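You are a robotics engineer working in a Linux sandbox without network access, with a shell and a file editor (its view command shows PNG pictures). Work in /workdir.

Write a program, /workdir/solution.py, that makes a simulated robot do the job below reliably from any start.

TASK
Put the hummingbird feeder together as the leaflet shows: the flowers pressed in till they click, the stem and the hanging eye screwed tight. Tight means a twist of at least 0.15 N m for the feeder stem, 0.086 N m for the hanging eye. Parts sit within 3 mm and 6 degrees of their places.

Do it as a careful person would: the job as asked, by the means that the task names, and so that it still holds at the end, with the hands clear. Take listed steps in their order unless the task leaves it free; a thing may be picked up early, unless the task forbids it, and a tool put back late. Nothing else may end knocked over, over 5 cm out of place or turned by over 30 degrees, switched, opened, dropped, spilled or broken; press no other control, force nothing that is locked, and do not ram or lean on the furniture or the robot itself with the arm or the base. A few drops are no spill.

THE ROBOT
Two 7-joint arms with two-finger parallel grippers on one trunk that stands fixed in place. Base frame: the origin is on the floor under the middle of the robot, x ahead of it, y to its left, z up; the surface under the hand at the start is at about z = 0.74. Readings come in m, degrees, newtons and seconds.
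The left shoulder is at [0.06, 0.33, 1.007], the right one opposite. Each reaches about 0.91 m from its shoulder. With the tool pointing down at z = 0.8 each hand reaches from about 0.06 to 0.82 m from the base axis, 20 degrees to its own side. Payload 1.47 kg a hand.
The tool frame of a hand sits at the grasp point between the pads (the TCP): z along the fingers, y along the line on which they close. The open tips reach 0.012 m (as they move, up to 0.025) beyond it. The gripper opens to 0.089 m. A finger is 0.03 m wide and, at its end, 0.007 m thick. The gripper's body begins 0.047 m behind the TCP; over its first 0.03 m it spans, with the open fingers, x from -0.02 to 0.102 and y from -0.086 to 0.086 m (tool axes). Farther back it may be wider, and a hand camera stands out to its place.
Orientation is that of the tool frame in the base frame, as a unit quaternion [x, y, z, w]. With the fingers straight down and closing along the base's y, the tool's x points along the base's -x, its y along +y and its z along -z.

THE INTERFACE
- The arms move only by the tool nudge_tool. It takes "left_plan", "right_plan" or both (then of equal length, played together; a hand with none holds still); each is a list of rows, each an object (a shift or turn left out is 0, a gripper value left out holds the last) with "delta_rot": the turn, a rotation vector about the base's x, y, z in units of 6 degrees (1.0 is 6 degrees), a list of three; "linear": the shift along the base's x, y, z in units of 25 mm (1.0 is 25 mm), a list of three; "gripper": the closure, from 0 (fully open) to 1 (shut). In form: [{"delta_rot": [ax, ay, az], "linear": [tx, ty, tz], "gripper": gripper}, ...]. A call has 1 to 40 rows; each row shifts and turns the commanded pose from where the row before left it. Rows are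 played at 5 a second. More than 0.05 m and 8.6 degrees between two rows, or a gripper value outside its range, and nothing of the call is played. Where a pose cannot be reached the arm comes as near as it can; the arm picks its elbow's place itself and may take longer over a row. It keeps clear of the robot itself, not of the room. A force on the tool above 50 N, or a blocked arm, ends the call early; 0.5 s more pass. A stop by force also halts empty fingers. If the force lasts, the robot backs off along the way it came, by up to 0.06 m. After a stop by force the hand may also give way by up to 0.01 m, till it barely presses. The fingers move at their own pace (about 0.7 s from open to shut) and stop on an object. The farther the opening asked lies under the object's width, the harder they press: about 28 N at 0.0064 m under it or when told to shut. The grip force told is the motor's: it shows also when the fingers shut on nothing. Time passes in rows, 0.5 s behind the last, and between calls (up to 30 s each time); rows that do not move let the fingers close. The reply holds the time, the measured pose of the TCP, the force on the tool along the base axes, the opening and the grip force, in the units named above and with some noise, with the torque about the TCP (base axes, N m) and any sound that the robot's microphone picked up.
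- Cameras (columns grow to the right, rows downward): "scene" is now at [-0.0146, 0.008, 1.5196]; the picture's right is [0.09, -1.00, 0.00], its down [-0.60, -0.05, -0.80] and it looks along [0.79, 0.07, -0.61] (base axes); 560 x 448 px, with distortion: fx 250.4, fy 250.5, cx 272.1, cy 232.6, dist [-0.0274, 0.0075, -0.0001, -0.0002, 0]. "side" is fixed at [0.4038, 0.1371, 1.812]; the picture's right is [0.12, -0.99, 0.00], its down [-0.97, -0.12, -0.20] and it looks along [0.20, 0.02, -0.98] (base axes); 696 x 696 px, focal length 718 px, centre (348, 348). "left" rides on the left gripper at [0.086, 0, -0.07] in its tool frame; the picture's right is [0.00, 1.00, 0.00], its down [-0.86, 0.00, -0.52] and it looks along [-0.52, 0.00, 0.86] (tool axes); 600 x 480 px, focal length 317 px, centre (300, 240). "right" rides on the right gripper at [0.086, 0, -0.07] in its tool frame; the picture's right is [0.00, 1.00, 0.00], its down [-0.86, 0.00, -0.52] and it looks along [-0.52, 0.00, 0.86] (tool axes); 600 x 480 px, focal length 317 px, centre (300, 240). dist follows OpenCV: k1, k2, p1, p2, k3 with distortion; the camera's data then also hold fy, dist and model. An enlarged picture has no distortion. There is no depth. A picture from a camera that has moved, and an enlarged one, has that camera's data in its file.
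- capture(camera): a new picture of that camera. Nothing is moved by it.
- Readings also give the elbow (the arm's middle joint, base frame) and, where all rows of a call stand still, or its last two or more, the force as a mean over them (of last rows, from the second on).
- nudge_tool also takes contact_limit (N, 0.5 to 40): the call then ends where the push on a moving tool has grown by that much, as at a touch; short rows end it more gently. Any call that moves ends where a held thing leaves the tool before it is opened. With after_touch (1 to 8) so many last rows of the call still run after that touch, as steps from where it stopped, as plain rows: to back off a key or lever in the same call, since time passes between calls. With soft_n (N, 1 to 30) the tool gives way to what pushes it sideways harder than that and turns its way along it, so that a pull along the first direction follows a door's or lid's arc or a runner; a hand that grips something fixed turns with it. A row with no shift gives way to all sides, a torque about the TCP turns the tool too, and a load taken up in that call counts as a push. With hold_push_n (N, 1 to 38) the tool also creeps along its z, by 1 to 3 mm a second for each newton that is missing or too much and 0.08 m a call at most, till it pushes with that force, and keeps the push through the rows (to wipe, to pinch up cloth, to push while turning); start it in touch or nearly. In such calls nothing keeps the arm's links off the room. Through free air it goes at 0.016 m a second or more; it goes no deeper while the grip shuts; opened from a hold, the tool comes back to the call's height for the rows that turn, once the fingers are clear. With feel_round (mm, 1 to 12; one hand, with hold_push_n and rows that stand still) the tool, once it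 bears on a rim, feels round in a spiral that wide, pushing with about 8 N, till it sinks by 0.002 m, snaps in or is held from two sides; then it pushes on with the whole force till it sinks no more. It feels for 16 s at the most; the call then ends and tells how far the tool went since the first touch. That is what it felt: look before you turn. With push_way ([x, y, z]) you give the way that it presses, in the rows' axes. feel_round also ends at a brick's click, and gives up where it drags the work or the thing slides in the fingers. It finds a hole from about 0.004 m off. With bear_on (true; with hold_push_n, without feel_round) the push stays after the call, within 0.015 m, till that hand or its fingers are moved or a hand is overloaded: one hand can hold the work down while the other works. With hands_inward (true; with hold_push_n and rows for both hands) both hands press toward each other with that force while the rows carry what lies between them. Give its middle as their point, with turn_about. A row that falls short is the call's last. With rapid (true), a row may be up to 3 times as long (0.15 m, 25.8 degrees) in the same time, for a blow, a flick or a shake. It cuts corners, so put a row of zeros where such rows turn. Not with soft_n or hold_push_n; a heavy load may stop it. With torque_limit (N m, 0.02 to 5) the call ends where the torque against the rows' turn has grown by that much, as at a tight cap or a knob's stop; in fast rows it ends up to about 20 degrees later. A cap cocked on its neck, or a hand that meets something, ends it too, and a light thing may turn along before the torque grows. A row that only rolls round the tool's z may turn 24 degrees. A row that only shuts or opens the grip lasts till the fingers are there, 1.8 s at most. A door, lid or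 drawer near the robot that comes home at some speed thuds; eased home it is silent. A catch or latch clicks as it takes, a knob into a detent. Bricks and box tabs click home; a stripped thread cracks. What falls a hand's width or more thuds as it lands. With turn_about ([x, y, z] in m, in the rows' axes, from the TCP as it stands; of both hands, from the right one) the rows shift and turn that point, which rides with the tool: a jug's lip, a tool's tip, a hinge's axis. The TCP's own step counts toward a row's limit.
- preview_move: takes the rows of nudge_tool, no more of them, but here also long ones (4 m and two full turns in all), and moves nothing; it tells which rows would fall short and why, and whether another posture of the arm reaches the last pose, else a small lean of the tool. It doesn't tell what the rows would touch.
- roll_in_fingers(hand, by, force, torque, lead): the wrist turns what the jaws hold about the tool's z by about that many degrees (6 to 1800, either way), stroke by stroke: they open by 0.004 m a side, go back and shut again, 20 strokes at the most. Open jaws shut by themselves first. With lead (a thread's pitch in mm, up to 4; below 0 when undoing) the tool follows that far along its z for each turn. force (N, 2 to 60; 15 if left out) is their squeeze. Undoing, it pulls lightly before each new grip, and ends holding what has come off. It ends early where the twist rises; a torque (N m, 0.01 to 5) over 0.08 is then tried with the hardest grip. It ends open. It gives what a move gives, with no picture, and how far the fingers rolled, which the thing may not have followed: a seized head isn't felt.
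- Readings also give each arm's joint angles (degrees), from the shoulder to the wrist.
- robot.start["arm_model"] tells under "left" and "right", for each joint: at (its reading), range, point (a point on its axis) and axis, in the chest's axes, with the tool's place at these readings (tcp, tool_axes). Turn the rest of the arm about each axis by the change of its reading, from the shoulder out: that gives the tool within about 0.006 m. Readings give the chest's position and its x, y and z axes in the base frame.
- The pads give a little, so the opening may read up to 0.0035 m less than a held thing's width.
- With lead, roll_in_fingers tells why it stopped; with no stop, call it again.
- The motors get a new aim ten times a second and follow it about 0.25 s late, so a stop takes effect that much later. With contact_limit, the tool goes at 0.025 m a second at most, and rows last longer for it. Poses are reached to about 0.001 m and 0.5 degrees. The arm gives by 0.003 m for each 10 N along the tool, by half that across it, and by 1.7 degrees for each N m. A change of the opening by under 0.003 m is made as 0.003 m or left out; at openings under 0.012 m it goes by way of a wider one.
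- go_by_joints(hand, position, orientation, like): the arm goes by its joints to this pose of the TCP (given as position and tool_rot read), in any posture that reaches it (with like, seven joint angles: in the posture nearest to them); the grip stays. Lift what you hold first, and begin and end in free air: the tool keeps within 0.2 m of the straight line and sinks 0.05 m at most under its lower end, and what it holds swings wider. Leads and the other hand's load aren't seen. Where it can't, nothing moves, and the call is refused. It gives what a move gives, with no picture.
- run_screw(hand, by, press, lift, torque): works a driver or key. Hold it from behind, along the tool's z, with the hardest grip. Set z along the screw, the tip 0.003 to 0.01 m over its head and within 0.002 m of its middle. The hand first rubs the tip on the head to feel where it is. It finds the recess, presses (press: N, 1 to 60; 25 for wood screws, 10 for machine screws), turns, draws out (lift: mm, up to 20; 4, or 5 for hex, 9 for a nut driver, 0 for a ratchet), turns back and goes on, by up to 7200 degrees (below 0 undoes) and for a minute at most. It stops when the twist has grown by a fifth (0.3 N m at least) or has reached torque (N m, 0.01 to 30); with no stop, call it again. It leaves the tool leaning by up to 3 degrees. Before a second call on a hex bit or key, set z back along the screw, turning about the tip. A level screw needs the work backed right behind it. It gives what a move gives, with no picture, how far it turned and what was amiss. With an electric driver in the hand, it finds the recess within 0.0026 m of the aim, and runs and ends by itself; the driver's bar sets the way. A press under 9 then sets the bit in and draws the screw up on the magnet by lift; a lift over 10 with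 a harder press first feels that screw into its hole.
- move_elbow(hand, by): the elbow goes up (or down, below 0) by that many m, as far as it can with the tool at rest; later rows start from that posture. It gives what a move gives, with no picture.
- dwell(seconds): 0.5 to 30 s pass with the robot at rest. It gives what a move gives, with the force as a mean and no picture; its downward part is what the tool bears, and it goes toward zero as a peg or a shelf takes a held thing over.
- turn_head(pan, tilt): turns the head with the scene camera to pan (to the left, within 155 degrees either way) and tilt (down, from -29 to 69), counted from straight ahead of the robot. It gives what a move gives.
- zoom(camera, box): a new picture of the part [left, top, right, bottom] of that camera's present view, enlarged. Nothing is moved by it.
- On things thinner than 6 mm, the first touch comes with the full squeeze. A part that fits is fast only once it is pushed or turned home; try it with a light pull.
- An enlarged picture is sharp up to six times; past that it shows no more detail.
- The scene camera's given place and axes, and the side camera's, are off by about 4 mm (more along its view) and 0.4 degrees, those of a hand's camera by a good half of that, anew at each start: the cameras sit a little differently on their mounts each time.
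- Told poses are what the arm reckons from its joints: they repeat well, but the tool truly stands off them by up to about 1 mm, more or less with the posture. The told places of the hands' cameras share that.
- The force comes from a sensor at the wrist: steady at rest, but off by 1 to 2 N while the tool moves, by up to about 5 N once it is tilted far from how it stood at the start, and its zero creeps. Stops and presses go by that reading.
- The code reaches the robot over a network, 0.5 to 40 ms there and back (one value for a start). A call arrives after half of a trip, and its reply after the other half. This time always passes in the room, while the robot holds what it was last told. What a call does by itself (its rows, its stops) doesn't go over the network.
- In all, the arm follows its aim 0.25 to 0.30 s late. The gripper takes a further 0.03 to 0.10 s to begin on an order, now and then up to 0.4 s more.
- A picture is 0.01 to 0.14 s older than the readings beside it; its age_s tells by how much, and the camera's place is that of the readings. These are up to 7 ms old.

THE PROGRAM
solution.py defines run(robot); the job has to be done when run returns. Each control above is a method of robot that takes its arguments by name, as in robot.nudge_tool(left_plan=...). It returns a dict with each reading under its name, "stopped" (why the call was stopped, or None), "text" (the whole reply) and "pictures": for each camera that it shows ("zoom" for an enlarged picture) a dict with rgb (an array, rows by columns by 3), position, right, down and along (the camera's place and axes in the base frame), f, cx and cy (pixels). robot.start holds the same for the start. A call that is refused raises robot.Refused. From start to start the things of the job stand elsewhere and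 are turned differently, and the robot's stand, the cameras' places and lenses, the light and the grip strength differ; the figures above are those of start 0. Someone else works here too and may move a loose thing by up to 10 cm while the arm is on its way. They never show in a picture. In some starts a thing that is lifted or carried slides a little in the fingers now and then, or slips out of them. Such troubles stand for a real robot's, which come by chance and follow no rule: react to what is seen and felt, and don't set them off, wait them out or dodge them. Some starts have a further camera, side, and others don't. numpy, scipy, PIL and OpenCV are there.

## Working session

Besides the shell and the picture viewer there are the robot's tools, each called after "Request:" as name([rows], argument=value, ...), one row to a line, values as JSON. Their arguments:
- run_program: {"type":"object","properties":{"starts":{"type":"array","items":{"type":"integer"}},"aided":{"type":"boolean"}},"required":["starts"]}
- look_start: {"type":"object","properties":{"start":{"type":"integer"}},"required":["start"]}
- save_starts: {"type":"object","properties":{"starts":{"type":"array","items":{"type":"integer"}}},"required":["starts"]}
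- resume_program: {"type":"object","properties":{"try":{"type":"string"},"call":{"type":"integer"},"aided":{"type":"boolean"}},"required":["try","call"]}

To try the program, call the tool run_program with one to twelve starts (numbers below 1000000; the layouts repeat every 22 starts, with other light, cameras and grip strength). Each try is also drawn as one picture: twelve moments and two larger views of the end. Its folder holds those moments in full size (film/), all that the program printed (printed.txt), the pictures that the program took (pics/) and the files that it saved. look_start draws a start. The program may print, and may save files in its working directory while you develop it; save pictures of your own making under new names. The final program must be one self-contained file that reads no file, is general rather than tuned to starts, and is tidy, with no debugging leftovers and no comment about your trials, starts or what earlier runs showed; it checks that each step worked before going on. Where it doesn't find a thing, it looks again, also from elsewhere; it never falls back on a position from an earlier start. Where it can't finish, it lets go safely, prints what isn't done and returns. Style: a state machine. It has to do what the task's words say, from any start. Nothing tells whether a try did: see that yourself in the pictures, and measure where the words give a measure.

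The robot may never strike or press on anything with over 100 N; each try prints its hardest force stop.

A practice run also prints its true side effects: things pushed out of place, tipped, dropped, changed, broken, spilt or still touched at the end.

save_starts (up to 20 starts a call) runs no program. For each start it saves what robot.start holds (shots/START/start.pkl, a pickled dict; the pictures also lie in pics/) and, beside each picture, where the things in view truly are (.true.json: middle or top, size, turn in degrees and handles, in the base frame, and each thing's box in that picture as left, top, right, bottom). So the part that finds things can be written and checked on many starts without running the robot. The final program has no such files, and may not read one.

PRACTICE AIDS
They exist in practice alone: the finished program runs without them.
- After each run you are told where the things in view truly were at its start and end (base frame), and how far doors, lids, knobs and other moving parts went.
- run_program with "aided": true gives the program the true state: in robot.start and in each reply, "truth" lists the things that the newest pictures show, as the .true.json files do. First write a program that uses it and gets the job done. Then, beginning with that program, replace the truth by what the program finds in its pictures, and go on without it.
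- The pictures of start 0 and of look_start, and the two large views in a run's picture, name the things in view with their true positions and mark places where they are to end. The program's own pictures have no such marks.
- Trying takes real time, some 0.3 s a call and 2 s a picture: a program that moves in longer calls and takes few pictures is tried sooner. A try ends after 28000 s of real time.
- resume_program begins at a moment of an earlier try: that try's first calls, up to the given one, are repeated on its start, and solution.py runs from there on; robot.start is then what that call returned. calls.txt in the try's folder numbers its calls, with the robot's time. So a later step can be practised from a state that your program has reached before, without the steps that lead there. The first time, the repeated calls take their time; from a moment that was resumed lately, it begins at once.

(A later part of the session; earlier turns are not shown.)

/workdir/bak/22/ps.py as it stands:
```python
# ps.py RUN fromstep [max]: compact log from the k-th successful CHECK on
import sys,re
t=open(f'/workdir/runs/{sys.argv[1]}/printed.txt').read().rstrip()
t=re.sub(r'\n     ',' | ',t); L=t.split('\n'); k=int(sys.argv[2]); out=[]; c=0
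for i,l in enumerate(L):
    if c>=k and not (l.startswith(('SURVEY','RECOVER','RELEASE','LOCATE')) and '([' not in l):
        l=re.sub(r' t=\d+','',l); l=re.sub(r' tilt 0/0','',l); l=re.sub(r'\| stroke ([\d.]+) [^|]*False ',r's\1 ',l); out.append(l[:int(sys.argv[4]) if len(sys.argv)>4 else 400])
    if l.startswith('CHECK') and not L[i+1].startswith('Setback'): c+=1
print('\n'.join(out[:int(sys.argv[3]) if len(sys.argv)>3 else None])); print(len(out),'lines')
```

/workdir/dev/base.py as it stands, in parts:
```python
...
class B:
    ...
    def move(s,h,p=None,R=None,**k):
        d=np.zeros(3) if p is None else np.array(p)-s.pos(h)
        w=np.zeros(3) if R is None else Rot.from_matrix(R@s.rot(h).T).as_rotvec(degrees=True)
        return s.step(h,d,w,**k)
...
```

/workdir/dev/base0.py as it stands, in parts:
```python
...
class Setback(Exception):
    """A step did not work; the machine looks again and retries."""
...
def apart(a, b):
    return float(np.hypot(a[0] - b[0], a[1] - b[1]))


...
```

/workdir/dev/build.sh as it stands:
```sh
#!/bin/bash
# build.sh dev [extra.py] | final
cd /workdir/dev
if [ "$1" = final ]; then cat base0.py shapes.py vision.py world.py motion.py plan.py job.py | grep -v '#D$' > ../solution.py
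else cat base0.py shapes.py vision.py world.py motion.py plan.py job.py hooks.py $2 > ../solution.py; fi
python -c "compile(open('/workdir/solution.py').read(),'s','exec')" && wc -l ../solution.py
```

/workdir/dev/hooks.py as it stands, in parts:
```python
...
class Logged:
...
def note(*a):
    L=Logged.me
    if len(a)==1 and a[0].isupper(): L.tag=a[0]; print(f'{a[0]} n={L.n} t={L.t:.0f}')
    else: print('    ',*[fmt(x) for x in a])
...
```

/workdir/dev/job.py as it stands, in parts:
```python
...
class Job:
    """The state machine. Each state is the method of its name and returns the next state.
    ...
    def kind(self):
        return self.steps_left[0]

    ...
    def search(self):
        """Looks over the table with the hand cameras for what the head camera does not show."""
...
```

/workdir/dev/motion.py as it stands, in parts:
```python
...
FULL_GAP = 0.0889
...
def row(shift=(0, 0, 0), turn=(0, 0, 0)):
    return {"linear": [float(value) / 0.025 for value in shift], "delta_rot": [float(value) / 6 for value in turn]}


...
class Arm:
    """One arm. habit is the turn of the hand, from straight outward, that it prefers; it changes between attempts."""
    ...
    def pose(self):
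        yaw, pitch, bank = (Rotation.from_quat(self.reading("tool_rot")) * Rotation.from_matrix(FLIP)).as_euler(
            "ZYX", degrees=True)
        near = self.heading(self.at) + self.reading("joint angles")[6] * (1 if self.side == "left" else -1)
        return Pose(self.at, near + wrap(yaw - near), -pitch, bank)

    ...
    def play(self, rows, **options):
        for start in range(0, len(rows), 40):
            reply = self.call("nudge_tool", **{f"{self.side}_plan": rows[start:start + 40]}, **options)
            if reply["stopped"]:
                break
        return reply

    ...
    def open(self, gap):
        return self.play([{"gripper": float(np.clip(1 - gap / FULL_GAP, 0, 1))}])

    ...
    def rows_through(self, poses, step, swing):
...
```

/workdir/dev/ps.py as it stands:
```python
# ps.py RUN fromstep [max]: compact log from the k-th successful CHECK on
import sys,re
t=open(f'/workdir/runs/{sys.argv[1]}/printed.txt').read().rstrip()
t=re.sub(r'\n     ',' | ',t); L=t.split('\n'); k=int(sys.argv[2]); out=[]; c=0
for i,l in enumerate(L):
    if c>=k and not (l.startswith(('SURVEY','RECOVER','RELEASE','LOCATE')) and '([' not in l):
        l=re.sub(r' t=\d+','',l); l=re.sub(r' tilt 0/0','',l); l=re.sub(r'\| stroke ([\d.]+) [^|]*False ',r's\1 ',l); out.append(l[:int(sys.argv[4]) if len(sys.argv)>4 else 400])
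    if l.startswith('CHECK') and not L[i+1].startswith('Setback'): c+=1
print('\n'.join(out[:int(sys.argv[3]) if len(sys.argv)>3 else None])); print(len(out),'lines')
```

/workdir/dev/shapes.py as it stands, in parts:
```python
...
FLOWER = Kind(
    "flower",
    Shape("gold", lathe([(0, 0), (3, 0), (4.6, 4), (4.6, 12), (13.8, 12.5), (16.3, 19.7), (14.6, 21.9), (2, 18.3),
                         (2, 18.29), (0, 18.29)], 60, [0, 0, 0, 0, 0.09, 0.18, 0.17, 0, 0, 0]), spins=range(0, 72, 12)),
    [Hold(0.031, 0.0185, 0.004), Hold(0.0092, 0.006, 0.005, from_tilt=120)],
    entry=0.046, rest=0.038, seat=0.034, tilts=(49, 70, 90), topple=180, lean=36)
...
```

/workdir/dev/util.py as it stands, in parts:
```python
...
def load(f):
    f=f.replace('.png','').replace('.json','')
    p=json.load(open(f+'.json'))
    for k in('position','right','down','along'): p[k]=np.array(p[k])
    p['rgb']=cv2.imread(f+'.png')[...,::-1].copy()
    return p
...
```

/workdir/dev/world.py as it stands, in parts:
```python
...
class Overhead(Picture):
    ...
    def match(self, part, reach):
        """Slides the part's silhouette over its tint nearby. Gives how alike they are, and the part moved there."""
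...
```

```bash
cd /workdir; python - <<'E'
import pickle
for r,n in (('012_start1',39),('013_start9',156),('019_start1',152),('024_start3',376)):
    L=pickle.load(open(f'runs/{r}/log.pkl','rb')); name={'012_start1':'cover','024_start3':'moat'}.get(r,'flower'); last=None; c=0
    for e in L:
        if e.get('n',0)>n-14 and e.get('truth'):
            t=[(x['centre'],x['tilt']) for x in e['truth'] if x['name'].endswith(name)]
            if t!=last and c<5: print(r,e['n'],t); c+=1
            last=t
E
python dev/ps.py 019_start1 3 24 250
```

```text
012_start1 26 [([0.633, 0.433, 0.755], 0)]
012_start1 37 [([0.632, 0.433, 0.755], 0)]
012_start1 39 [([0.629, 0.435, 0.755], 0)]
012_start1 55 [([0.651, 0.167, 0.838], 1)]
012_start1 58 [([0.651, 0.168, 0.827], 0)]
013_start9 143 [([0.701, 0.094, 0.785], 0), ([0.751, 0.119, 0.785], 0), ([0.754, 0.175, 0.785], 0), ([0.707, 0.205, 0.785], 0), ([0.657, 0.18, 0.786], 0), ([0.63, -0.144, 0.757], 0)]
013_start9 144 [([0.703, 0.093, 0.785], 0), ([0.753, 0.118, 0.785], 0), ([0.756, 0.174, 0.785], 0), ([0.709, 0.205, 0.785], 0), ([0.659, 0.179, 0.785], 0), ([0.63, -0.144, 0.757], 0)]
013_start9 145 [([0.702, 0.093, 0.785], 0), ([0.752, 0.118, 0.785], 0), ([0.756, 0.174, 0.785], 0), ([0.709, 0.205, 0.785], 0), ([0.659, 0.179, 0.785], 0), ([0.63, -0.144, 0.757], 0)]
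013_start9 146 [([0.702, 0.093, 0.785], 0), ([0.752, 0.118, 0.785], 0), ([0.755, 0.174, 0.785], 0), ([0.708, 0.205, 0.785], 0), ([0.658, 0.18, 0.785], 0), ([0.63, -0.144, 0.757], 0)]
013_start9 154 [([0.702, 0.093, 0.785], 0), ([0.752, 0.118, 0.785], 0), ([0.755, 0.174, 0.785], 0), ([0.708, 0.205, 0.785], 0), ([0.658, 0.18, 0.785], 0), ([0.63, -0.145, 0.757], 0)]
019_start1 139 [([0.706, 0.178, 0.785], 0), ([0.596, 0.156, 0.785], 0), ([0.609, -0.11, 0.757], 0), ([0.688, 0.124, 0.785], 0), ([0.67, -0.043, 0.757], 0), ([0.673, -0.107, 0.757], 0)]
019_start1 151 [([0.706, 0.178, 0.785], 0), ([0.596, 0.156, 0.785], 0), ([0.609, -0.11, 0.777], 0), ([0.688, 0.124, 0.785], 0), ([0.67, -0.043, 0.757], 0), ([0.673, -0.107, 0.757], 0)]
019_start1 152 [([0.706, 0.178, 0.785], 0), ([0.596, 0.156, 0.785], 0), ([0.593, 0.062, 0.751], 180), ([0.688, 0.124, 0.785], 0), ([0.67, -0.043, 0.757], 0), ([0.673, -0.107, 0.757], 0)]
019_start1 182 [([0.706, 0.178, 0.785], 0), ([0.596, 0.156, 0.785], 0), ([0.593, 0.062, 0.751], 180), ([0.688, 0.124, 0.785], 0), ([0.67, -0.043, 0.777], 0), ([0.673, -0.107, 0.757], 0)]
019_start1 183 [([0.706, 0.178, 0.785], 0), ([0.596, 0.156, 0.785], 0), ([0.593, 0.062, 0.751], 180), ([0.688, 0.124, 0.785], 0), ([0.663, 0.236, 0.811], 0), ([0.673, -0.107, 0.757], 0)]
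024_start3 363 [([0.782, -0.103, 0.753], 0)]
024_start3 375 [([0.782, -0.104, 0.773], 0)]
024_start3 376 [([0.778, -0.107, 0.753], 0)]
024_start3 396 [([0.778, -0.108, 0.753], 0)]
024_start3 398 [([0.778, -0.107, 0.773], 0)]
CHOOSE n=109 | move flower left <[0.6676 0.0221 0.7851] y-72 l0> <[0.6884 0.1240 0.8131] y-78 l0> True
APPROACH n=110 | look [-1.59 -1.85 0.00] 0.881 vs[-0.8 -1.2 -0.0]
GRIP n=113 | gap 0.030 [28.30] [0.40 -0.40 -0.10] | gripped [0.50 -0.42 39.20] 0.735 vs[0.4 -1.4 0.0] | bias [-0.040 -0.032 0.020]
AIM n=122 | held [0.44 0.47 0.00] 0.775 | held is vs[-0.4 -1.4 -0.2] | target [-0.37 -1.27 -0.00] 0.964
INSERT n=124 | down [0.000 0.000 0.000] -2.7 [0.50 -0.40 0.30] True None
PRESS n=131 | press 18 True [0.70 -0.50 18.80] [0.6870 0.1238 0.8132] | eased [0.70 0.30 3.60] [0.6871 0.1237 0.8132]
CHECK n=136 | feeder [0.6507 0.1648 0.7400] 11.0 vs[-0.3 -2.2 -0.0] | check [0.3024 -0.0569 0.7401] 0.700
CHOOSE n=141 | move flower left <[0.6097 -0.1075 0.7851] y-39 l0> <[0.6689 0.2177 0.8131] y-70 l0> True
APPROACH n=142 | look [-1.41 -2.40 0.00] 0.837 vs[-0.5 -0.4 -0.0]
GRIP n=145 | gap 0.030 [27.50] [0.50 -0.40 0.10] | gripped [0.82 0.10 39.20] 0.811 vs[-0.3 -0.7 -0.0] | bias [-0.27 -0.06 0.24]
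AIM n=151
Setback in AIM: stopped in row 13 (left hand): the held thing left the tool; the commanded pose is now the measured one
SURVEY n=155 | stock 6 0.815 ([0.5884 0.0629 0.7520])
SURVEY n=161 | stock 6 0.820 ([0.5878 0.0612 0.7520])
CHOOSE n=164
STUDY n=164 | study [0.5878 0.0612 0.7520] 0.641 ([0.5935 0.0612 0.7624] 179.8 -10.1 vs[0.8 -1.4 0.4 tilt 180/180])
CHOOSE n=168 | move flower left <[0.6703 -0.0435 0.7851] y-46 l0> <[0.6693 0.2190 0.8131] y-70 l0> True
APPROACH n=169 | look [-0.77 0.09 0.00] 0.865 vs[-0.3 -0.9 0.0]
GRIP n=172 | gap 0.030 [27.70] [0.40 -0.30 0.00] | gripped [0.01 -0.26 39.60] 0.755 vs[-0.0 -0.4 0.0] | bias [-0.45 -0.06 0.42]
AIM n=182 | held [0.75 0.17 0.00] 0.824 | held is vs[0.3 -1.3 -0.3] | target [-0.11 -0.87 -0.00] 0.981
INSERT n=184 | down [0.000 0.000 0.000] -2.6 [0.30 -0.30 0.50] True None
PRESS n=186 | press 18 True [0.00 0.00 18.50] [0.6680 0.2190 0.8138] | eased [1.50 -0.90 2.50] [0.6681 0.2190 0.8138]
CHECK n=191 | feeder [0.6501 0.1656 0.7400] 11.2 vs[-0.9 -1.4 -0.0] | check [0.19 0.00 -0.04] 0.743
SURVEY n=193 | stock 5 0.821 ([0.5877 0.0612 0.7520])
76 lines
```

```bash
cd /workdir; cat > dev/drop.py <<'E'

# practice only: lets parts go in mid carry, to test the recovery
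RATES=dict(cover=.4,flower=.3,stem=.5,moat=.7,seal=.6,eye=.5)
DROPS={}
_follow=Arm.follow
def follow(s,poses,step=.02):
    fr=sys._getframe(1); load=fr.f_locals.get('load') if fr.f_code.co_name=='travel' else None
    if load is not None:
        j=sys._getframe(2).f_locals['self']; L=Logged.me
        if 'rng' not in DROPS: DROPS['rng']=np.random.default_rng(SEED+int(abs(sum(L.start['left_joint angles'])*10+L.start['right_position'][0]*1e4)))
        rng=DROPS['rng']; name=j.move.kind.name.split()[-1]; key=len(j.feeder.fitted) if j.feeder else 0
        if key not in DROPS and rng.random()<RATES[name] and apart(s.at,poses[1].at)>.03:
            DROPS[key]=1; rows=s.rows_through(poses[:2],step,7.5); k=int(rng.integers(min(3,len(rows)),len(rows)+1))
            rows=rows[:k]; rows[-1]['gripper']=float(1-(s.gap+.012)/FULL_GAP)
            s.play(rows+[row(),row()]); s.open(0)
            note('DROP',name,s.at,s.pose.lean)
            raise Setback('test drop')
    return _follow(s,poses,step)
Arm.follow=follow
_rec=Job.survey
def survey2(j):
    m=j.move; out=_rec(j); L=Logged.me
    if m and DROPS.get(len(j.feeder.fitted))==1:
        DROPS[len(j.feeder.fitted)]=2
        note('LANDED',[(t['centre'],t['tilt']) for t in L.truth if t['name'].endswith(m.kind.name.split()[-1]) and not (m.kind is FLOWER and t['tilt']<3 and round(t['centre'][2],3) in (.757,.785))],'feeder',j.feeder.at)
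    return out
Job.survey=survey2
SEED=1
E
cat > dev/sb.py <<'E'
# sb.py RUNPREFIX [width]: setbacks, drops and studies of all starts of a run
import sys,glob,re
for d in sorted(glob.glob(f'/workdir/runs/{sys.argv[1]}*')):
    print('==',d[14:]); st=''; out=[]
    for l in open(d+'/printed.txt'):
        l=l.rstrip()
        m=re.match(r'([A-Z_]+) n=(\d+)',l)
        if m: st=m.group(2)
        elif re.search(r'Setback|Not done|assembled|Error|DROP|LANDED|study|Traceback',l) and 'test drop' not in l:
            l=l.strip().replace('; the commanded pose is now the measured one','').replace('Setback in ','!')[:int(sys.argv[2]) if len(sys.argv)>2 else 130]
            if not out or out[-1][1]!=l: out.append([st,l,1])
            else: out[-1][2]+=1
    for a,b,c in out: print(a,b,f'x{c}' if c>1 else '')
E
dev/build.sh dev drop.py
```

```text
1702 ../solution.py
```

Request:
run_program(starts=[4,5,7,8,12,16], aided=true)

```text
start 4: the program ran to its end; ended at 2109 s after 1488 calls; force stops 0; side effects: none; picture: runs/025_start4/film.png
truly, at the start (base frame, m): feeder basin middle [0.7, 0.157, 0.778], turned -88.0 degrees; feeder cover middle [0.669, 0.437, 0.755], turned -75.0 degrees; ant moat middle [0.758, -0.058, 0.753], turned -73.0 degrees; moat seal middle [0.739, -0.199, 0.744], turned -98.0 degrees; feeder flower middle [0.592, -0.027, 0.757], turned -89.0 degrees; feeder flower middle [0.594, -0.091, 0.757], turned -89.0 degrees; feeder flower middle [0.595, -0.155, 0.757], turned -89.0 degrees; feeder flower middle [0.656, -0.026, 0.757], turned -89.0 degrees; feeder flower middle [0.658, -0.09, 0.757], turned -89.0 degrees; feeder flower middle [0.659, -0.154, 0.757], turned -89.0 degrees; feeder stem middle [0.77,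 0.019, 0.791], turned -61.0 degrees; hanging eye middle [0.796, -0.15, 0.764], turned -77.0 degrees; flower block middle [0.626, -0.09, 0.749], turned -89.0 degrees
truly, at the end (base frame, m): feeder basin middle [0.654, 0.193, 0.778], turned -92.0 degrees; feeder cover middle [0.654, 0.193, 0.789], turned -103.0 degrees; ant moat middle [0.655, 0.193, 0.876], turned -81.0 degrees; moat seal middle [0.543, 0.056, 0.749], turned -119.0 degrees; feeder flower middle [0.613, 0.231, 0.785], turned 83.0 degrees; feeder flower middle [0.708, 0.21, 0.785], turned -63.0 degrees; feeder flower middle [0.666, 0.248, 0.785], turned 72.0 degrees; feeder flower middle [0.642, 0.139, 0.785], turned 107.0 degrees; feeder flower middle [0.601, 0.177, 0.785], turned 2.0 degrees; feeder flower middle [0.695, 0.155, 0.785], turned -53.0 degrees; feeder stem middle [0.654, 0.193, 0.855], turned 43.0 degrees; hanging eye middle [0.796, -0.15, 0.764], turned -77.0 degrees

start 5: the program ran to its end; ended at 693 s after 466 calls; force stops 0; side effects: none; picture: runs/025_start5/film.png
truly, at the start (base frame, m): feeder basin middle [0.721, 0.145, 0.778], turned -97.0 degrees; feeder cover middle [0.663, 0.421, 0.755], turned -123.0 degrees; ant moat middle [0.819, -0.018, 0.753], turned -59.0 degrees; moat seal middle [0.736, -0.105, 0.744], turned -120.0 degrees; feeder flower middle [0.606, -0.025, 0.757], turned -99.0 degrees; feeder flower middle [0.596, -0.088, 0.757], turned -99.0 degrees; feeder flower middle [0.587, -0.152, 0.757], turned -99.0 degrees; feeder flower middle [0.669, -0.035, 0.757], turned -99.0 degrees; feeder flower middle [0.66, -0.098, 0.757], turned -99.0 degrees; feeder flower middle [0.65, -0.161, 0.757], turned -99.0 degrees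; feeder stem middle [0.883, 0.075, 0.791], turned -103.0 degrees; hanging eye middle [0.715, -0.227, 0.764], turned -121.0 degrees; flower block middle [0.628, -0.093, 0.749], turned -99.0 degrees
truly, at the end (base frame, m): feeder basin middle [0.645, 0.169, 0.778], turned -134.0 degrees; feeder cover middle [0.644, 0.17, 0.789], turned 176.0 degrees; ant moat middle [0.879, 0.003, 0.753], turned -87.0 degrees; moat seal middle [0.736, -0.105, 0.744], turned -120.0 degrees; feeder flower middle [0.669, 0.12, 0.785], turned -30.0 degrees; feeder flower middle [0.62, 0.22, 0.785], turned -97.0 degrees; feeder flower middle [0.589, 0.174, 0.785], turned -38.0 degrees; feeder flower middle [0.7, 0.166, 0.785], turned -12.0 degrees; feeder flower middle [0.613, 0.124, 0.785], turned -139.0 degrees; feeder flower middle [0.676, 0.216, 0.785], turned -45.0 degrees; feeder stem middle [0.645, 0.169, 0.855], turned -51.0 degrees; hanging eye middle [0.715, -0.227, 0.764], turned -121.0 degrees

start 7: the program ran to its end; ended at 239 s after 159 calls; force stops 0; side effects: none; picture: runs/025_start7/film.png
truly, at the start (base frame, m): feeder basin middle [0.689, 0.142, 0.778], turned -80.0 degrees; feeder cover middle [0.765, 0.401, 0.755], turned -113.0 degrees; ant moat middle [0.804, -0.074, 0.753], turned -65.0 degrees; moat seal middle [0.739, -0.148, 0.744], turned -61.0 degrees; feeder flower middle [0.606, -0.035, 0.757], turned -116.0 degrees; feeder flower middle [0.577, -0.092, 0.757], turned -116.0 degrees; feeder flower middle [0.549, -0.15, 0.757], turned -116.0 degrees; feeder flower middle [0.663, -0.064, 0.757], turned -116.0 degrees; feeder flower middle [0.634, -0.121, 0.757], turned -116.0 degrees; feeder flower middle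 [0.606, -0.178, 0.757], turned -116.0 degrees; feeder stem middle [0.865, 0.067, 0.791], turned -111.0 degrees; hanging eye middle [0.897, -0.142, 0.764], turned -107.0 degrees; flower block middle [0.606, -0.107, 0.749], turned -116.0 degrees
truly, at the end (base frame, m): feeder basin middle [0.689, 0.142, 0.778], turned -81.0 degrees; feeder cover middle [0.751, 0.312, 0.771], turned -121.0 degrees; ant moat middle [0.804, -0.074, 0.753], turned -65.0 degrees; moat seal middle [0.739, -0.148, 0.744], turned -61.0 degrees; feeder flower middle [0.606, -0.035, 0.757], turned -116.0 degrees; feeder flower middle [0.577, -0.092, 0.757], turned -116.0 degrees; feeder flower middle [0.549, -0.15, 0.757], turned -116.0 degrees; feeder flower middle [0.663, -0.064, 0.757], turned -116.0 degrees; feeder flower middle [0.634, -0.121, 0.757], turned -116.0 degrees; feeder flower middle [0.606, -0.178, 0.757], turned -116.0 degrees; feeder stem middle [0.865, 0.067, 0.791], turned -111.0 degrees; hanging eye middle [0.897, -0.142, 0.764], turned -107.0 degrees; flower block middle [0.606, -0.107, 0.749], turned -116.0 degrees

start 8: the program ran to its end; ended at 1248 s after 877 calls; force stops 0; side effects: none; picture: runs/025_start8/film.png
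truly, at the start (base frame, m): feeder basin middle [0.662, 0.152, 0.778], turned -102.0 degrees; feeder cover middle [0.685, 0.409, 0.755], turned -104.0 degrees; ant moat middle [0.758, -0.085, 0.753], turned -124.0 degrees; moat seal middle [0.743, -0.176, 0.744], turned -111.0 degrees; feeder flower middle [0.605, -0.022, 0.757], turned -99.0 degrees; feeder flower middle [0.594, -0.085, 0.757], turned -99.0 degrees; feeder flower middle [0.584, -0.148, 0.757], turned -99.0 degrees; feeder flower middle [0.668, -0.032, 0.757], turned -99.0 degrees; feeder flower middle [0.658, -0.096, 0.757], turned -99.0 degrees; feeder flower middle [0.647, -0.159, 0.757], turned -99.0 degrees; feeder stem middle [0.82, 0.087, 0.791], turned -112.0 degrees; hanging eye middle [0.833, -0.167, 0.764], turned -57.0 degrees; flower block middle [0.626, -0.09, 0.749], turned -99.0 degrees
truly, at the end (base frame, m): feeder basin middle [0.662, 0.151, 0.778], turned -126.0 degrees; feeder cover middle [0.661, 0.15, 0.789], turned -154.0 degrees; ant moat middle [0.662, 0.151, 0.876], turned -102.0 degrees; moat seal middle [0.661, 0.15, 0.89], turned -66.0 degrees; feeder flower middle [0.707, 0.119, 0.785], turned -108.0 degrees; feeder flower middle [0.614, 0.181, 0.785], turned -89.0 degrees; feeder flower middle [0.665, 0.206, 0.785], turned 70.0 degrees; feeder flower middle [0.61, 0.126, 0.785], turned -161.0 degrees; feeder flower middle [0.711, 0.175, 0.785], turned -131.0 degrees; feeder flower middle [0.657, 0.094, 0.785], turned -74.0 degrees; feeder stem middle [0.662, 0.151, 0.855], turned 140.0 degrees; hanging eye middle [0.662, 0.151, 0.918], turned 58.0 degrees

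start 12: the program ran to its end; ended at 1895 s after 1264 calls; force stops 0; side effects: none; picture: runs/025_start12/film.png
truly, at the start (base frame, m): feeder basin middle [0.668, 0.137, 0.778], turned -77.0 degrees; feeder cover middle [0.673, 0.374, 0.755], turned -88.0 degrees; ant moat middle [0.777, -0.072, 0.753], turned -98.0 degrees; moat seal middle [0.722, -0.169, 0.744], turned -117.0 degrees; feeder flower middle [0.565, -0.014, 0.757], turned -98.0 degrees; feeder flower middle [0.556, -0.078, 0.757], turned -98.0 degrees; feeder flower middle [0.547, -0.141, 0.757], turned -98.0 degrees; feeder flower middle [0.628, -0.023, 0.757], turned -98.0 degrees; feeder flower middle [0.619, -0.086, 0.757], turned -98.0 degrees; feeder flower middle [0.611, -0.15, 0.757], turned -98.0 degrees; feeder stem middle [0.693, -0.011, 0.791], turned -98.0 degrees; hanging eye middle [0.693, -0.086, 0.764], turned -101.0 degrees; flower block middle [0.588, -0.082, 0.749], turned -98.0 degrees
truly, at the end (base frame, m): feeder basin middle [0.641, 0.15, 0.778], turned 172.0 degrees; feeder cover middle [0.641, 0.151, 0.789], turned 138.0 degrees; ant moat middle [0.641, 0.15, 0.876], turned 162.0 degrees; moat seal middle [0.653, 0.131, 0.795], turned -12.0 degrees; feeder flower middle [0.629, 0.097, 0.785], turned -176.0 degrees; feeder flower middle [0.694, 0.168, 0.785], turned 175.0 degrees; feeder flower middle [0.588, 0.134, 0.785], turned 114.0 degrees; feeder flower middle [0.653, 0.206, 0.785], turned 146.0 degrees; feeder flower middle [0.683, 0.113, 0.785], turned -124.0 degrees; feeder flower middle [0.6, 0.189, 0.785], turned -18.0 degrees; feeder stem middle [0.641, 0.15, 0.855], turned -98.0 degrees; hanging eye middle [0.693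, -0.086, 0.764], turned -101.0 degrees

start 16: the program ran to its end; ended at 1848 s after 1283 calls; force stops 0; side effects: none; picture: runs/025_start16/film.png
truly, at the start (base frame, m): feeder basin middle [0.708, 0.124, 0.778], turned -89.0 degrees; feeder cover middle [0.662, 0.429, 0.755], turned -107.0 degrees; ant moat middle [0.771, -0.033, 0.753], turned -78.0 degrees; moat seal middle [0.868, -0.073, 0.744], turned -120.0 degrees; feeder flower middle [0.558, -0.035, 0.757], turned -94.0 degrees; feeder flower middle [0.553, -0.099, 0.757], turned -94.0 degrees; feeder flower middle [0.548, -0.163, 0.757], turned -94.0 degrees; feeder flower middle [0.622, -0.04, 0.757], turned -94.0 degrees; feeder flower middle [0.617, -0.104, 0.757], turned -94.0 degrees; feeder flower middle [0.612, -0.168, 0.757], turned -94.0 degrees; feeder stem middle [0.681, -0.011, 0.791], turned -94.0 degrees; hanging eye middle [0.74, -0.222, 0.764], turned -116.0 degrees; flower block middle [0.585, -0.101, 0.749], turned -94.0 degrees
truly, at the end (base frame, m): feeder basin middle [0.643, 0.211, 0.778], turned -122.0 degrees; feeder cover middle [0.643, 0.212, 0.789], turned -163.0 degrees; ant moat middle [0.643, 0.212, 0.876], turned -61.0 degrees; moat seal middle [0.643, 0.212, 0.89], turned -82.0 degrees; feeder flower middle [0.602, 0.25, 0.785], turned -25.0 degrees; feeder flower middle [0.655, 0.266, 0.785], turned -129.0 degrees; feeder flower middle [0.696, 0.228, 0.785], turned 117.0 degrees; feeder flower middle [0.684, 0.173, 0.785], turned -33.0 degrees; feeder flower middle [0.589, 0.195, 0.785], turned -120.0 degrees; feeder flower middle [0.63, 0.157, 0.785], turned -120.0 degrees; feeder stem middle [0.643, 0.211, 0.855],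 turned -20.0 degrees; hanging eye middle [0.544, 0.063, 0.748], turned -117.0 degrees; flower block middle [0.584, -0.107, 0.749], turned -95.0 degrees
```

```bash
cd /workdir; python dev/sb.py 025 150 | head -190
```

```text
== 025_start12
28 DROP cover [0.6717 0.3345 0.8688] 0.004 
33 LANDED (((0.671 0.344 0.755) 0)) feeder [0.6681 0.1366 0.7400] 
196 DROP flower [0.6214 -0.0669 0.8566] 4.0 
201 LANDED () feeder [0.6672 0.1373 0.7400] 
252 DROP flower [0.6316 -0.0323 0.8381] 4.0 
257 LANDED (((0.627 -0.057 0.767) 49)) feeder [0.6664 0.1367 0.7400] 
267 !APPROACH: the flower is not as it was seen 
282 study [0.6327 -0.0622 0.7570] 0.047 ([0.5919 -0.1479 0.7070] 160.3 90.4 vs[33.1 -21.4 -66.4 tilt 160/49]) 
291 !APPROACH: the flower is not as it was seen 
306 study [0.5490 -0.1364 0.7570] 0.672 ([0.5650 -0.1260 0.7611] 49.8 140.7 vs[-3.8 2.3 10.8 tilt 50/49]) 
354 DROP stem [0.6016 0.0243 0.8703] 3.8 
359 LANDED (((0.613 0.024 0.791) 0)) feeder [0.6670 0.1364 0.7400] 
555 DROP moat [0.6638 0.0817 0.9553] 20.0 
560 LANDED (((0.759 -0.006 0.753) 0)) feeder [0.6697 0.1352 0.7400] 
643 DROP seal [0.6589 0.1396 0.9484] -0.131 
648 LANDED (((0.653 0.120 0.795) 90)) feeder [0.6695 0.1355 0.7400] 
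891 study [0.6697 0.4555 0.7435] 0.000 ([0.7076 0.4028 0.7422] 66.8 -140.6 vs[84.1 133.8 -49.0 tilt 67/90]) 
896 study [0.5146 0.2539 0.7840] 0.286 ([0.4598 0.2377 0.7337] 121.9 -0.192 vs[-158.2 -29.3 -60.5 tilt 122/90]) 
900 study [0.8331 0.1441 0.7520] 0.287 ([0.8026 0.1171 0.7915] 74.0 -43.0 vs[184.1 -152.2 -0.1 tilt 74/90]) 
904 study [0.5151 0.3171 0.7980] 0.331 ([0.4958 0.2865 0.8031] 51.6 179.7 vs[-127.9 19.5 13.3 tilt 52/90]) 
908 study [0.5670 0.1979 0.7980] 0.168 ([0.5301 0.2117 0.7779] 88.9 90.1 vs[-90.9 -51.8 -14.1 tilt 89/90]) 
949 study [0.6996 0.4538 0.7435] 0.000 ([0.7436 0.4080 0.7463] 67.0 -149.5 vs[120.8 137.3 -44.9 tilt 67/90]) 
954 study [0.5136 0.2575 0.7840] 0.313 ([0.5151 0.2559 0.7961] 56.7 -179.8 vs[-107.8 -13.1 5.8 tilt 57/90]) 
958 study [0.8345 0.1339 0.7520] 0.194 ([0.8080 0.1025 0.7792] 39.9 -149.6 vs[186.1 -167.7 -9.2 tilt 40/90]) 
962 study [0.5154 0.3195 0.7980] 0.343 ([0.4951 0.2890 0.8013] 51.5 -180.0 vs[-127.7 20.0 11.5 tilt 52/90]) 
966 study [0.5669 0.1991 0.7980] 0.262 ([0.5651 0.2007 0.7944] 75.1 -122.6 vs[-56.7 -71.1 2.8 tilt 75/90]) 
1003 study [0.7011 0.4561 0.7435] 0.000 ([0.7458 0.4034 0.7345] 67.5 -144.4 vs[121.2 133.5 -56.8 tilt 67/90]) 
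1008 study [0.5142 0.2555 0.7840] 0.350 ([0.5067 0.2853 0.7824] 55.1 -178.7 vs[-118.2 17.2 -7.8 tilt 55/90]) 
1012 study [0.8394 0.0969 0.7520] 0.264 ([0.8197 0.0538 0.7770] 57.5 172.1 vs[194.8 -213.8 -13.4 tilt 58/90]) 
1018 study [0.5654 0.1981 0.7980] 0.153 ([0.5113 0.2049 0.7854] 131.9 -145.0 vs[-112.8 -64.6 -8.7 tilt 132/90]) 
1023 study [0.5131 0.3135 0.7980] 0.089 ([0.4935 0.2699 0.7896] 68.1 140.9 vs[-131.0 4.0 -1.7 tilt 68/90]) 
1059 study [0.7007 0.4565 0.7435] 0.000 ([0.7491 0.4128 0.7524] 69.7 -146.3 vs[121.3 140.0 -38.9 tilt 70/90]) 
1064 study [0.5138 0.2579 0.7820] 0.339 ([0.5012 0.2873 0.7741] 55.9 -179.3 vs[-126.7 16.3 -16.2 tilt 56/90]) 
1068 study [0.8327 0.1461 0.7520] 0.182 ([0.8026 0.1028 0.7589] 29.4 -46.2 vs[178.8 -169.4 -28.1 tilt 29/90]) 
1072 study [0.5638 0.2000 0.7980] 0.322 ([0.5125 0.1743 0.7802] 58.0 134.4 vs[-114.6 -94.6 -10.2 tilt 58/90]) 
1076 study [0.5209 0.3349 0.7980] 0.126 ([0.5109 0.3081 0.8080] 99.0 178.7 vs[-117.5 37.2 15.0 tilt 99/90]) 
1082 study [0.5402 0.2563 0.7980] 0.424 ([0.5192 0.2492 0.7949] 50.1 178.5 vs[-108.5 -21.7 5.3 tilt 50/90]) 
1086 study [0.6747 0.2023 0.7800] 0.333 ([0.6469 0.2194 0.7368] 55.1 120.0 vs[20.4 -49.1 -53.4 tilt 55/90]) 
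1090 study [0.6149 0.1859 0.7980] 0.252 ([0.6527 0.2110 0.7542] 77.5 109.7 vs[26.6 -56.8 -37.6 tilt 77/90]) 
1094 study [0.7073 0.2403 0.7940] 0.367 ([0.7097 0.2736 0.7860] 117.7 -9.9 vs[87.7 2.1 -8.1 tilt 118/90]) 
1101 study [0.5027 -0.0709 0.7520] 0.356 ([0.4611 -0.1016 0.7459] 58.6 -179.7 vs[-166.9 -372.6 -44.7 tilt 59/90]) 
1105 study [0.6558 -0.0297 0.7520] 0.368 ([0.6992 -0.0763 0.7379] 55.0 -88.9 vs[74.3 -350.2 -52.3 tilt 55/90]) 
1129 study [0.6925 0.3298 0.7435] 0.000 None 
1134 study [0.5094 0.1373 0.7800] 0.317 ([0.5312 0.1508 0.7969] 70.6 177.7 vs[-99.1 17.0 5.5 tilt 71/90]) 
1138 study [0.8398 0.0943 0.7520] 0.189 ([0.8138 0.0511 0.7776] 125.7 -10.6 vs[189.6 -83.5 -16.7 tilt 126/90]) 
1143 study [0.5208 0.2009 0.7980] 0.247 ([0.4931 0.1770 0.7739] 56.4 -179.7 vs[-136.8 43.0 -16.4 tilt 56/90]) 
1148 study [0.5517 0.0709 0.7980] 0.256 ([0.5667 0.0563 0.8303] 80.9 172.1 vs[-63.7 -77.2 38.4 tilt 81/90]) 
1178 study [0.5912 0.1574 0.7435] 0.000 ([0.6258 0.1068 0.7536] 66.9 145.1 vs[-56.8 -177.3 -37.6 tilt 67/90]) 
1183 study [0.5680 0.2689 0.7820] 0.227 ([0.5756 0.2803 0.8011] 58.6 -165.2 vs[-107.3 -6.4 10.6 tilt 59/90]) 
1187 !STUDY: the right hand fell short of its aim 
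1199 study [0.5681 0.2697 0.7800] 0.100 ([0.6054 0.3137 0.7884] 83.4 21.2 vs[-71.4 29.0 -3.5 tilt 83/90]) 
1203 study [0.8380 0.0965 0.7520] 0.220 ([0.8124 0.0620 0.7820] 78.0 169.3 vs[129.0 -223.3 -9.8 tilt 78/90]) 
1207 study [0.5710 0.3472 0.7980] 0.270 ([0.5904 0.3122 0.8310] 61.3 176.2 vs[-92.7 26.4 40.2 tilt 61/90]) 
1211 study [0.6166 0.2128 0.7980] 0.441 ([0.6299 0.2611 0.8490] 58.9 -118.6 vs[-51.6 -27.6 58.4 tilt 59/90]) 
1230 study [0.6647 0.3090 0.7435] 0.000 ([0.7110 0.3527 0.7456] 66.1 -143.9 vs[55.4 219.8 -45.6 tilt 66/90]) 
1235 study [0.5343 0.1319 0.7800] 0.494 ([0.5011 0.1778 0.7652] 50.3 -180.0 vs[-154.6 46.8 -24.5 tilt 50/90]) 
1240 !APPROACH: the seal is not as it was seen 
1249 !LOCATE: the left hand fell short of its aim x4
1262 Not done: seal, hanging eye 
== 025_start16
71 !AIM: stopped in row 4 (left hand): the held thing left the tool 
84 study [0.5411 0.0407 0.7520] 0.585 ([0.5457 0.0417 0.7613] 179.8 15.5 vs[1.5 0.6 -0.6 tilt 180/180]) 
110 study [0.5450 0.0400 0.7553] 0.738 ([0.5481 0.0287 0.7557] 89.5 121.2 vs[-3.0 3.1 5.8 tilt 90/90]) 
142 study [0.5600 0.3400 0.7490] 0.732 ([0.5689 0.3410 0.7422] 49.8 -177.5 vs[-2.9 -0.3 12.9 tilt 50/50]) 
189 DROP flower [0.5544 -0.0961 0.8538] 0.250 
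194 LANDED (((0.592 -0.144 0.769) 180)) feeder [0.6402 0.1655 0.7400] 
280 DROP flower [0.6175 -0.1034 0.8549] -0.128 
285 LANDED (((0.592 -0.144 0.769) 180)) feeder [0.6403 0.1667 0.7400] 
326 !APPROACH: the flower is not as it was seen 
341 study [0.5920 -0.1434 0.7570] 0.650 ([0.5932 -0.1444 0.7800] 178.9 -2.3 vs[1.7 -1.2 -0.1 tilt 179/180]) 
376 study [0.5450 0.0550 0.7556] 0.774 ([0.5498 0.0451 0.7556] 89.5 128.7 vs[-3.4 3.1 2.4 tilt 89/90]) 
408 study [0.5437 0.0580 0.7520] 0.766 ([0.5499 0.0455 0.7559] 89.5 128.7 vs[-3.4 3.4 2.7 tilt 89/90]) 
427 study [0.5427 0.0538 0.7552] 0.758 ([0.5503 0.0453 0.7564] 89.4 128.7 vs[-2.9 3.2 3.3 tilt 89/90]) 
449 study [0.5600 0.0550 0.7489] 0.741 ([0.5690 0.0559 0.7432] 50.6 -173.3 vs[-2.9 -1.5 9.7 tilt 51/50]) 
627 DROP seal [0.6914 0.0281 0.9412] 40.0 
632 LANDED (((0.755 0.004 0.744) 180)) feeder [0.6436 0.2124 0.7400] 
763 !AIM: stopped in row 7 (left hand): the held thing left the tool 
777 !APPROACH: the hanging eye is not as it was seen 
792 study [0.6247 0.0211 0.7634] 0.871 ([0.6292 0.0287 0.7546] 103.6 -119.4 vs[1.7 1.6 10.8 tilt 104/104]) 
813 DROP eye [0.5590 0.0476 0.7988] 13.1 
818 LANDED (((0.546 0.058 0.748) 104)) feeder [0.6433 0.2116 0.7400] 
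828 !APPROACH: the hanging eye is not as it was seen 
843 study [0.5636 0.0542 0.7634] 0.759 ([0.5679 0.0481 0.7537] 102.4 156.5 vs[2.7 -0.8 10.2 tilt 102/104]) 
853 !GRIP: the hanging eye is not between the fingers 
875 study [0.5470 0.0573 0.7487] 0.691 ([0.5589 0.0482 0.7544] 103.0 153.4 vs[3.4 0.2 10.8 tilt 103/104]) 
906 study [0.5600 0.0550 0.7483] 0.719 ([0.5756 0.0486 0.7538] 102.7 151.5 vs[3.4 0.1 10.2 tilt 103/104]) 
932 study [0.5600 0.0550 0.7483] 0.724 ([0.5757 0.0485 0.7542] 102.8 151.6 vs[3.4 -0.1 10.6 tilt 103/104]) 
960 study [0.5600 0.0550 0.7483] 0.718 ([0.5752 0.0484 0.7545] 102.9 151.7 vs[3.9 -0.2 10.8 tilt 103/104]) 
987 study [0.5600 0.0550 0.7483] 0.734 ([0.5761 0.0523 0.7545] 103.6 155.9 vs[3.1 0.4 10.7 tilt 104/104]) 
1012 study [0.5600 0.0550 0.7485] 0.722 ([0.5725 0.0451 0.7543] 102.7 148.3 vs[3.9 0.5 10.6 tilt 103/104]) 
1035 study [0.5600 0.0550 0.7483] 0.694 ([0.5763 0.0527 0.7546] 103.4 155.2 vs[3.3 -0.0 10.9 tilt 103/104]) 
1064 study [0.5600 0.0550 0.7485] 0.775 ([0.5745 0.0470 0.7549] 103.2 150.9 vs[3.3 -0.6 11.2 tilt 103/104]) 
1092 study [0.5600 0.0550 0.7485] 0.732 ([0.5731 0.0444 0.7540] 102.7 148.1 vs[3.5 -0.2 10.4 tilt 103/104]) 
1115 study [0.5600 0.0550 0.7483] 0.707 ([0.5751 0.0494 0.7540] 102.7 152.3 vs[3.8 0.7 10.4 tilt 103/104]) 
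1143 study [0.5600 0.0550 0.7483] 0.642 ([0.5749 0.0493 0.7538] 102.8 152.6 vs[3.5 0.5 10.2 tilt 103/104]) 
1153 !GRIP: the hanging eye is not between the fingers 
1171 study [0.5546 0.0598 0.7486] 0.849 ([0.5686 0.0567 0.7548] 104.0 156.6 vs[2.4 0.6 10.9 tilt 104/104]) 
1195 study [0.5600 0.0550 0.7484] 0.853 ([0.5714 0.0445 0.7548] 104.0 148.0 vs[3.1 -0.1 10.9 tilt 104/104]) 
1216 study [0.5600 0.0550 0.7484] 0.808 ([0.5741 0.0487 0.7548] 104.0 151.5 vs[3.0 0.1 11.0 tilt 104/104]) 
1238 study [0.5600 0.0550 0.7484] 0.784 ([0.5736 0.0482 0.7550] 104.0 151.8 vs[2.5 -0.4 11.2 tilt 104/104]) 
1265 study [0.5600 0.0550 0.7484] 0.838 ([0.5743 0.0519 0.7537] 103.7 154.9 vs[2.5 0.3 9.9 tilt 104/104]) 
1274 !GRIP: the hanging eye is not between the fingers 
1274 Not done: hanging eye 
== 025_start4
69 DROP flower [0.6465 0.1117 0.8556] 0.196 
74 LANDED (((0.669 0.053 0.751) 180)) feeder [0.6529 0.1935 0.7400] 
83 study [0.6618 0.0516 0.7520] 0.619 ([0.6690 0.0521 0.7628] 179.5 -24.4 vs[0.9 -1.1 0.8 tilt 179/180]) 
111 study [0.5450 0.0550 0.7541] 0.798 ([0.5545 0.0504 0.7552] 88.5 150.4 vs[-2.7 2.5 1.6 tilt 89/90]) 
134 study [0.5450 0.0550 0.7490] 0.665 ([0.5542 0.0508 0.7430] 49.7 149.4 vs[-4.4 1.5 10.7 tilt 50/50]) 
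199 DROP flower [0.6461 0.0830 0.8556] -0.097 
204 LANDED (((0.571 0.042 0.750) 49)) feeder [0.6520 0.1932 0.7400] 
213 study [0.5709 0.0380 0.7520] 0.831 ([0.5713 0.0496 0.7430] 49.3 -90.6 vs[0.6 -4.3 10.8 tilt 49/49]) 
263 DROP flower [0.5921 -0.0355 0.8372] 4.0 
268 LANDED (((0.600 -0.041 0.773) 90)) feeder [0.6541 0.1939 0.7400] 
278 !APPROACH: the flower is not as it was seen 
293 study [0.6138 -0.0392 0.7570] 0.739 ([0.5915 -0.0479 0.7738] 90.1 36.6 vs[3.6 3.8 4.6 tilt 90/90]) 
321 study [0.5450 0.0550 0.7488] 0.738 ([0.5488 0.0483 0.7435] 50.3 154.2 vs[-4.0 1.4 14.2 tilt 50/50]) 
412 DROP stem [0.6767 0.0417 0.8322] 16.0 
417 LANDED (((0.701 0.035 0.791) 0)) feeder [0.6516 0.1924 0.7400] 
536 DROP moat [0.7161 0.0045 0.9507] 19.9 
541 LANDED (((0.739 -0.050 0.753) 0)) feeder [0.6549 0.1922 0.7400] 
587 DROP seal [0.6444 -0.1787 0.7965] -0.212 
592 LANDED (((0.643 -0.233 0.749) 90)) feeder [0.6537 0.1924 0.7400] 
602 !APPROACH: the seal is not as it was seen 
616 study [0.6465 -0.2379 0.7435] 0.726 ([0.6408 -0.2306 0.7495] 91.7 -58.8 vs[-0.4 -0.5 3.3 tilt 92/90]) 
642 study [0.5450 0.0550 0.7500] 0.744 ([0.5472 0.0530 0.7509] 91.4 158.4 vs[0.9 -0.7 4.7 tilt 91/90]) 
664 study [0.5450 0.0550 0.7500] 0.732 ([0.5502 0.0584 0.7503] 91.4 151.3 vs[0.1 -1.0 4.2 tilt 91/90]) 
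692 study [0.5450 0.0550 0.7500] 0.787 ([0.5484 0.0521 0.7508] 91.4 151.4 vs[0.3 -1.2 4.6 tilt 91/90]) 
714 study [0.5450 0.0550 0.7500] 0.799 ([0.5484 0.0530 0.7508] 91.5 151.9 vs[0.3 -1.4 4.7 tilt 91/90]) 
736 study [0.5450 0.0550 0.7500] 0.787 ([0.5476 0.0532 0.7506] 91.7 151.1 vs[0.6 -2.1 4.4 tilt 92/90]) 
762 study [0.5450 0.0550 0.7500] 0.805 ([0.5484 0.0528 0.7509] 91.4 151.5 vs[0.3 -1.5 4.8 tilt 91/90]) 
791 study [0.5450 0.0550 0.7500] 0.823 ([0.5468 0.0539 0.7499] 91.8 151.3 vs[-0.3 -1.5 3.7 tilt 92/90]) 
817 study [0.5450 0.0550 0.7500] 0.720 ([0.5484 0.0525 0.7508] 91.3 151.1 vs[0.4 -1.8 4.7 tilt 91/90]) 
841 study [0.5450 0.0550 0.7500] 0.738 ([0.5477 0.0529 0.7507] 91.5 151.5 vs[0.6 -1.4 4.5 tilt 91/90]) 
869 study [0.5450 0.0550 0.7500] 0.799 ([0.5468 0.0532 0.7505] 91.8 151.2 vs[-0.3 -2.1 4.3 tilt 92/90]) 
898 study [0.5450 0.0550 0.7500] 0.665 ([0.5469 0.0526 0.7502] 91.7 151.3 vs[-0.2 -1.7 4.0 tilt 92/90]) 
924 study [0.5450 0.0550 0.7500] 0.799 ([0.5474 0.0524 0.7506] 91.7 150.9 vs[0.4 -1.9 4.4 tilt 92/90]) 
946 study [0.5450 0.0550 0.7500] 0.787 ([0.5476 0.0531 0.7507] 91.6 151.7 vs[0.5 -1.2 4.5 tilt 92/90]) 
972 study [0.5450 0.0550 0.7500] 0.744 ([0.5474 0.0531 0.7511] 91.0 150.6 vs[0.3 -1.2 4.9 tilt 91/90]) 
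996 study [0.5450 0.0550 0.7500] 0.823 ([0.5475 0.0531 0.7503] 91.5 151.1 vs[0.5 -1.2 4.1 tilt 91/90]) 
1021 study [0.5450 0.0550 0.7500] 0.854 ([0.5476 0.0529 0.7506] 91.5 151.5 vs[0.6 -1.4 4.5 tilt 91/90]) 
1052 study [0.5450 0.0550 0.7500] 0.677 ([0.5469 0.0536 0.7503] 91.7 151.2 vs[-0.2 -1.7 4.1 tilt 92/90]) 
1078 study [0.5450 0.0550 0.7500] 0.756 ([0.5477 0.0533 0.7512] 91.4 151.8 vs[0.7 -1.1 5.0 tilt 91/90]) 
1106 study [0.5450 0.0550 0.7500] 0.793 ([0.5478 0.0531 0.7510] 91.5 150.9 vs[0.8 -1.2 4.8 tilt 91/90]) 
1130 study [0.5450 0.0550 0.7500] 0.854 ([0.5469 0.0534 0.7507] 91.6 151.6 vs[0.8 -1.9 4.5 tilt 92/90]) 
1161 study [0.5450 0.0550 0.7500] 0.799 ([0.5480 0.0529 0.7508] 91.4 151.5 vs[0.9 -1.4 4.7 tilt 91/90]) 
1187 study [0.5450 0.0550 0.7500] 0.720 ([0.5479 0.0537 0.7509] 91.4 151.3 vs[0.8 -1.6 4.7 tilt 91/90]) 
1208 study [0.5450 0.0550 0.7500] 0.762 ([0.5484 0.0529 0.7511] 91.5 151.1 vs[0.4 -1.4 4.9 tilt 91/90]) 
1233 study [0.5450 0.0550 0.7500] 0.835 ([0.5471 0.0537 0.7504] 91.6 151.5 vs[0.0 -1.7 4.2 tilt 92/90]) 
1254 study [0.5450 0.0550 0.7500] 0.829 ([0.5481 0.0525 0.7506] 91.6 151.6 vs[0.0 -1.8 4.4 tilt 92/90]) 
1279 study [0.5450 0.0550 0.7500] 0.732 ([0.5479 0.0529 0.7508] 91.7 151.6 vs[-0.2 -1.4 4.6 tilt 92/90]) 
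1310 study [0.5450 0.0550 0.7500] 0.787 ([0.5477 0.0528 0.7507] 91.6 151.1 vs[0.6 -1.5 4.5 tilt 92/90]) 
1336 study [0.5450 0.0550 0.7500] 0.707 ([0.5475 0.0533 0.7510] 91.6 152.0 vs[0.4 -1.1 4.8 tilt 92/90]) 
1362 study [0.5450 0.0550 0.7500] 0.835 ([0.5476 0.0526 0.7506] 91.6 151.2 vs[0.5 -1.8 4.4 tilt 92/90]) 
1387 study [0.5450 0.0550 0.7500] 0.805 ([0.5475 0.0529 0.7506] 91.4 150.8 vs[0.4 -1.4 4.4 tilt 91/90]) 
1415 study [0.5450 0.0550 0.7500] 0.707 ([0.5488 0.0523 0.7511] 91.4 151.0 vs[0.7 -1.0 5.0 tilt 91/90]) 
1436 study [0.5450 0.0550 0.7500] 0.726 ([0.5476 0.0531 0.7508] 91.7 151.7 vs[0.5 -1.2 4.6 tilt 92/90]) 
1459 study [0.5450 0.0550 0.7500] 0.793 ([0.5469 0.0527 0.7508] 91.6 151.1 vs[-0.2 -1.6 4.6 tilt 92/90]) 
1468 Not done: seal, hanging eye 
== 025_start5
84 DROP flower [0.6727 0.1353 0.8455] 0.209 
89 LANDED (((0.665 0.118 0.797) 0)) feeder [0.6466 0.1733 0.7400] 
98 study [0.6707 0.1191 0.7980] 0.648 ([0.6655 0.1184 0.7870] 2.1 -26.4 vs[0.5 0.4 0.8 tilt 2/0]) 
392 DROP moat [0.8138 -0.0199 0.8995] 28.0 
397 LANDED (((0.879 0.003 0.753) 0)) feeder [0.6448 0.1701 0.7400] 
406 !CHOOSE: there is no way to take the ant moat 
413 study [0.8762 0.0020 0.7528] 0.861 ([0.8782 0.0033 0.7410] 0.078 -63.7 vs[-0.8 0.3 0.9 tilt 0/0]) 
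417 !CHOOSE: there is no way to take the ant moat 
425 study [0.8782 0.0033 0.7537] 0.658 ([0.8780 0.0033 0.7417] 0.444 -28.1 vs[-1.0 0.3 1.5 tilt 0/0]) 
429 !CHOOSE: there is no way to take the ant moat 
437 study [0.8781 0.0032 0.7544] 0.819 ([0.8783 0.0032 0.7410] 0.072 8.7 vs[-0.7 0.2 1.0 tilt 0/0]) 
441 !CHOOSE: there is no way to take the ant moat 
449 study [0.8783 0.0032 0.7538] 0.871 ([0.8782 0.0031 0.7409] 0.123 60.1 vs[-0.8 0.1 0.9 tilt 0/0]) 
453 !CHOOSE: there is no way to take the ant moat 
461 study [0.8782 0.0031 0.7537] 0.825 ([0.8785 0.0030 0.7407] 0.090 54.0 vs[-0.5 0.0 0.7 tilt 0/0]) 
465 !CHOOSE: there is no way to take the ant moat 
465 Not done: ant moat, seal, hanging eye 
== 025_start7
29 DROP cover [0.7373 0.3086 0.8694] 0.108 
34 LANDED (((0.742 0.318 0.771) 11)) feeder [0.6888 0.1417 0.7400] 
45 !APPROACH: the cover is not as it was seen 
54 study [0.7630 0.3237 0.7549] 0.791 ([0.7396 0.3158 0.7569] 10.6 71.0 vs[-1.8 -0.6 8.5 tilt 11/11]) 
66 !APPROACH: the cover is not as it was seen 
75 study [0.7542 0.3245 0.7549] 0.806 ([0.7397 0.3156 0.7570] 10.7 71.4 vs[-1.7 -0.7 8.5 tilt 11/11]) 
87 !APPROACH: the cover is not as it was seen 
96 study [0.7623 0.3235 0.7549] 0.816 ([0.7448 0.3121 0.7570] 10.6 72.3 vs[-1.6 -1.2 8.7 tilt 11/11]) 
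108 !APPROACH: the cover is not as it was seen 
117 study [0.7690 0.3198 0.7549] 0.790 ([0.7475 0.3100 0.7570] 10.6 71.5 vs[-1.9 -0.3 8.6 tilt 11/11]) 
129 !APPROACH: the cover is not as it was seen 
```

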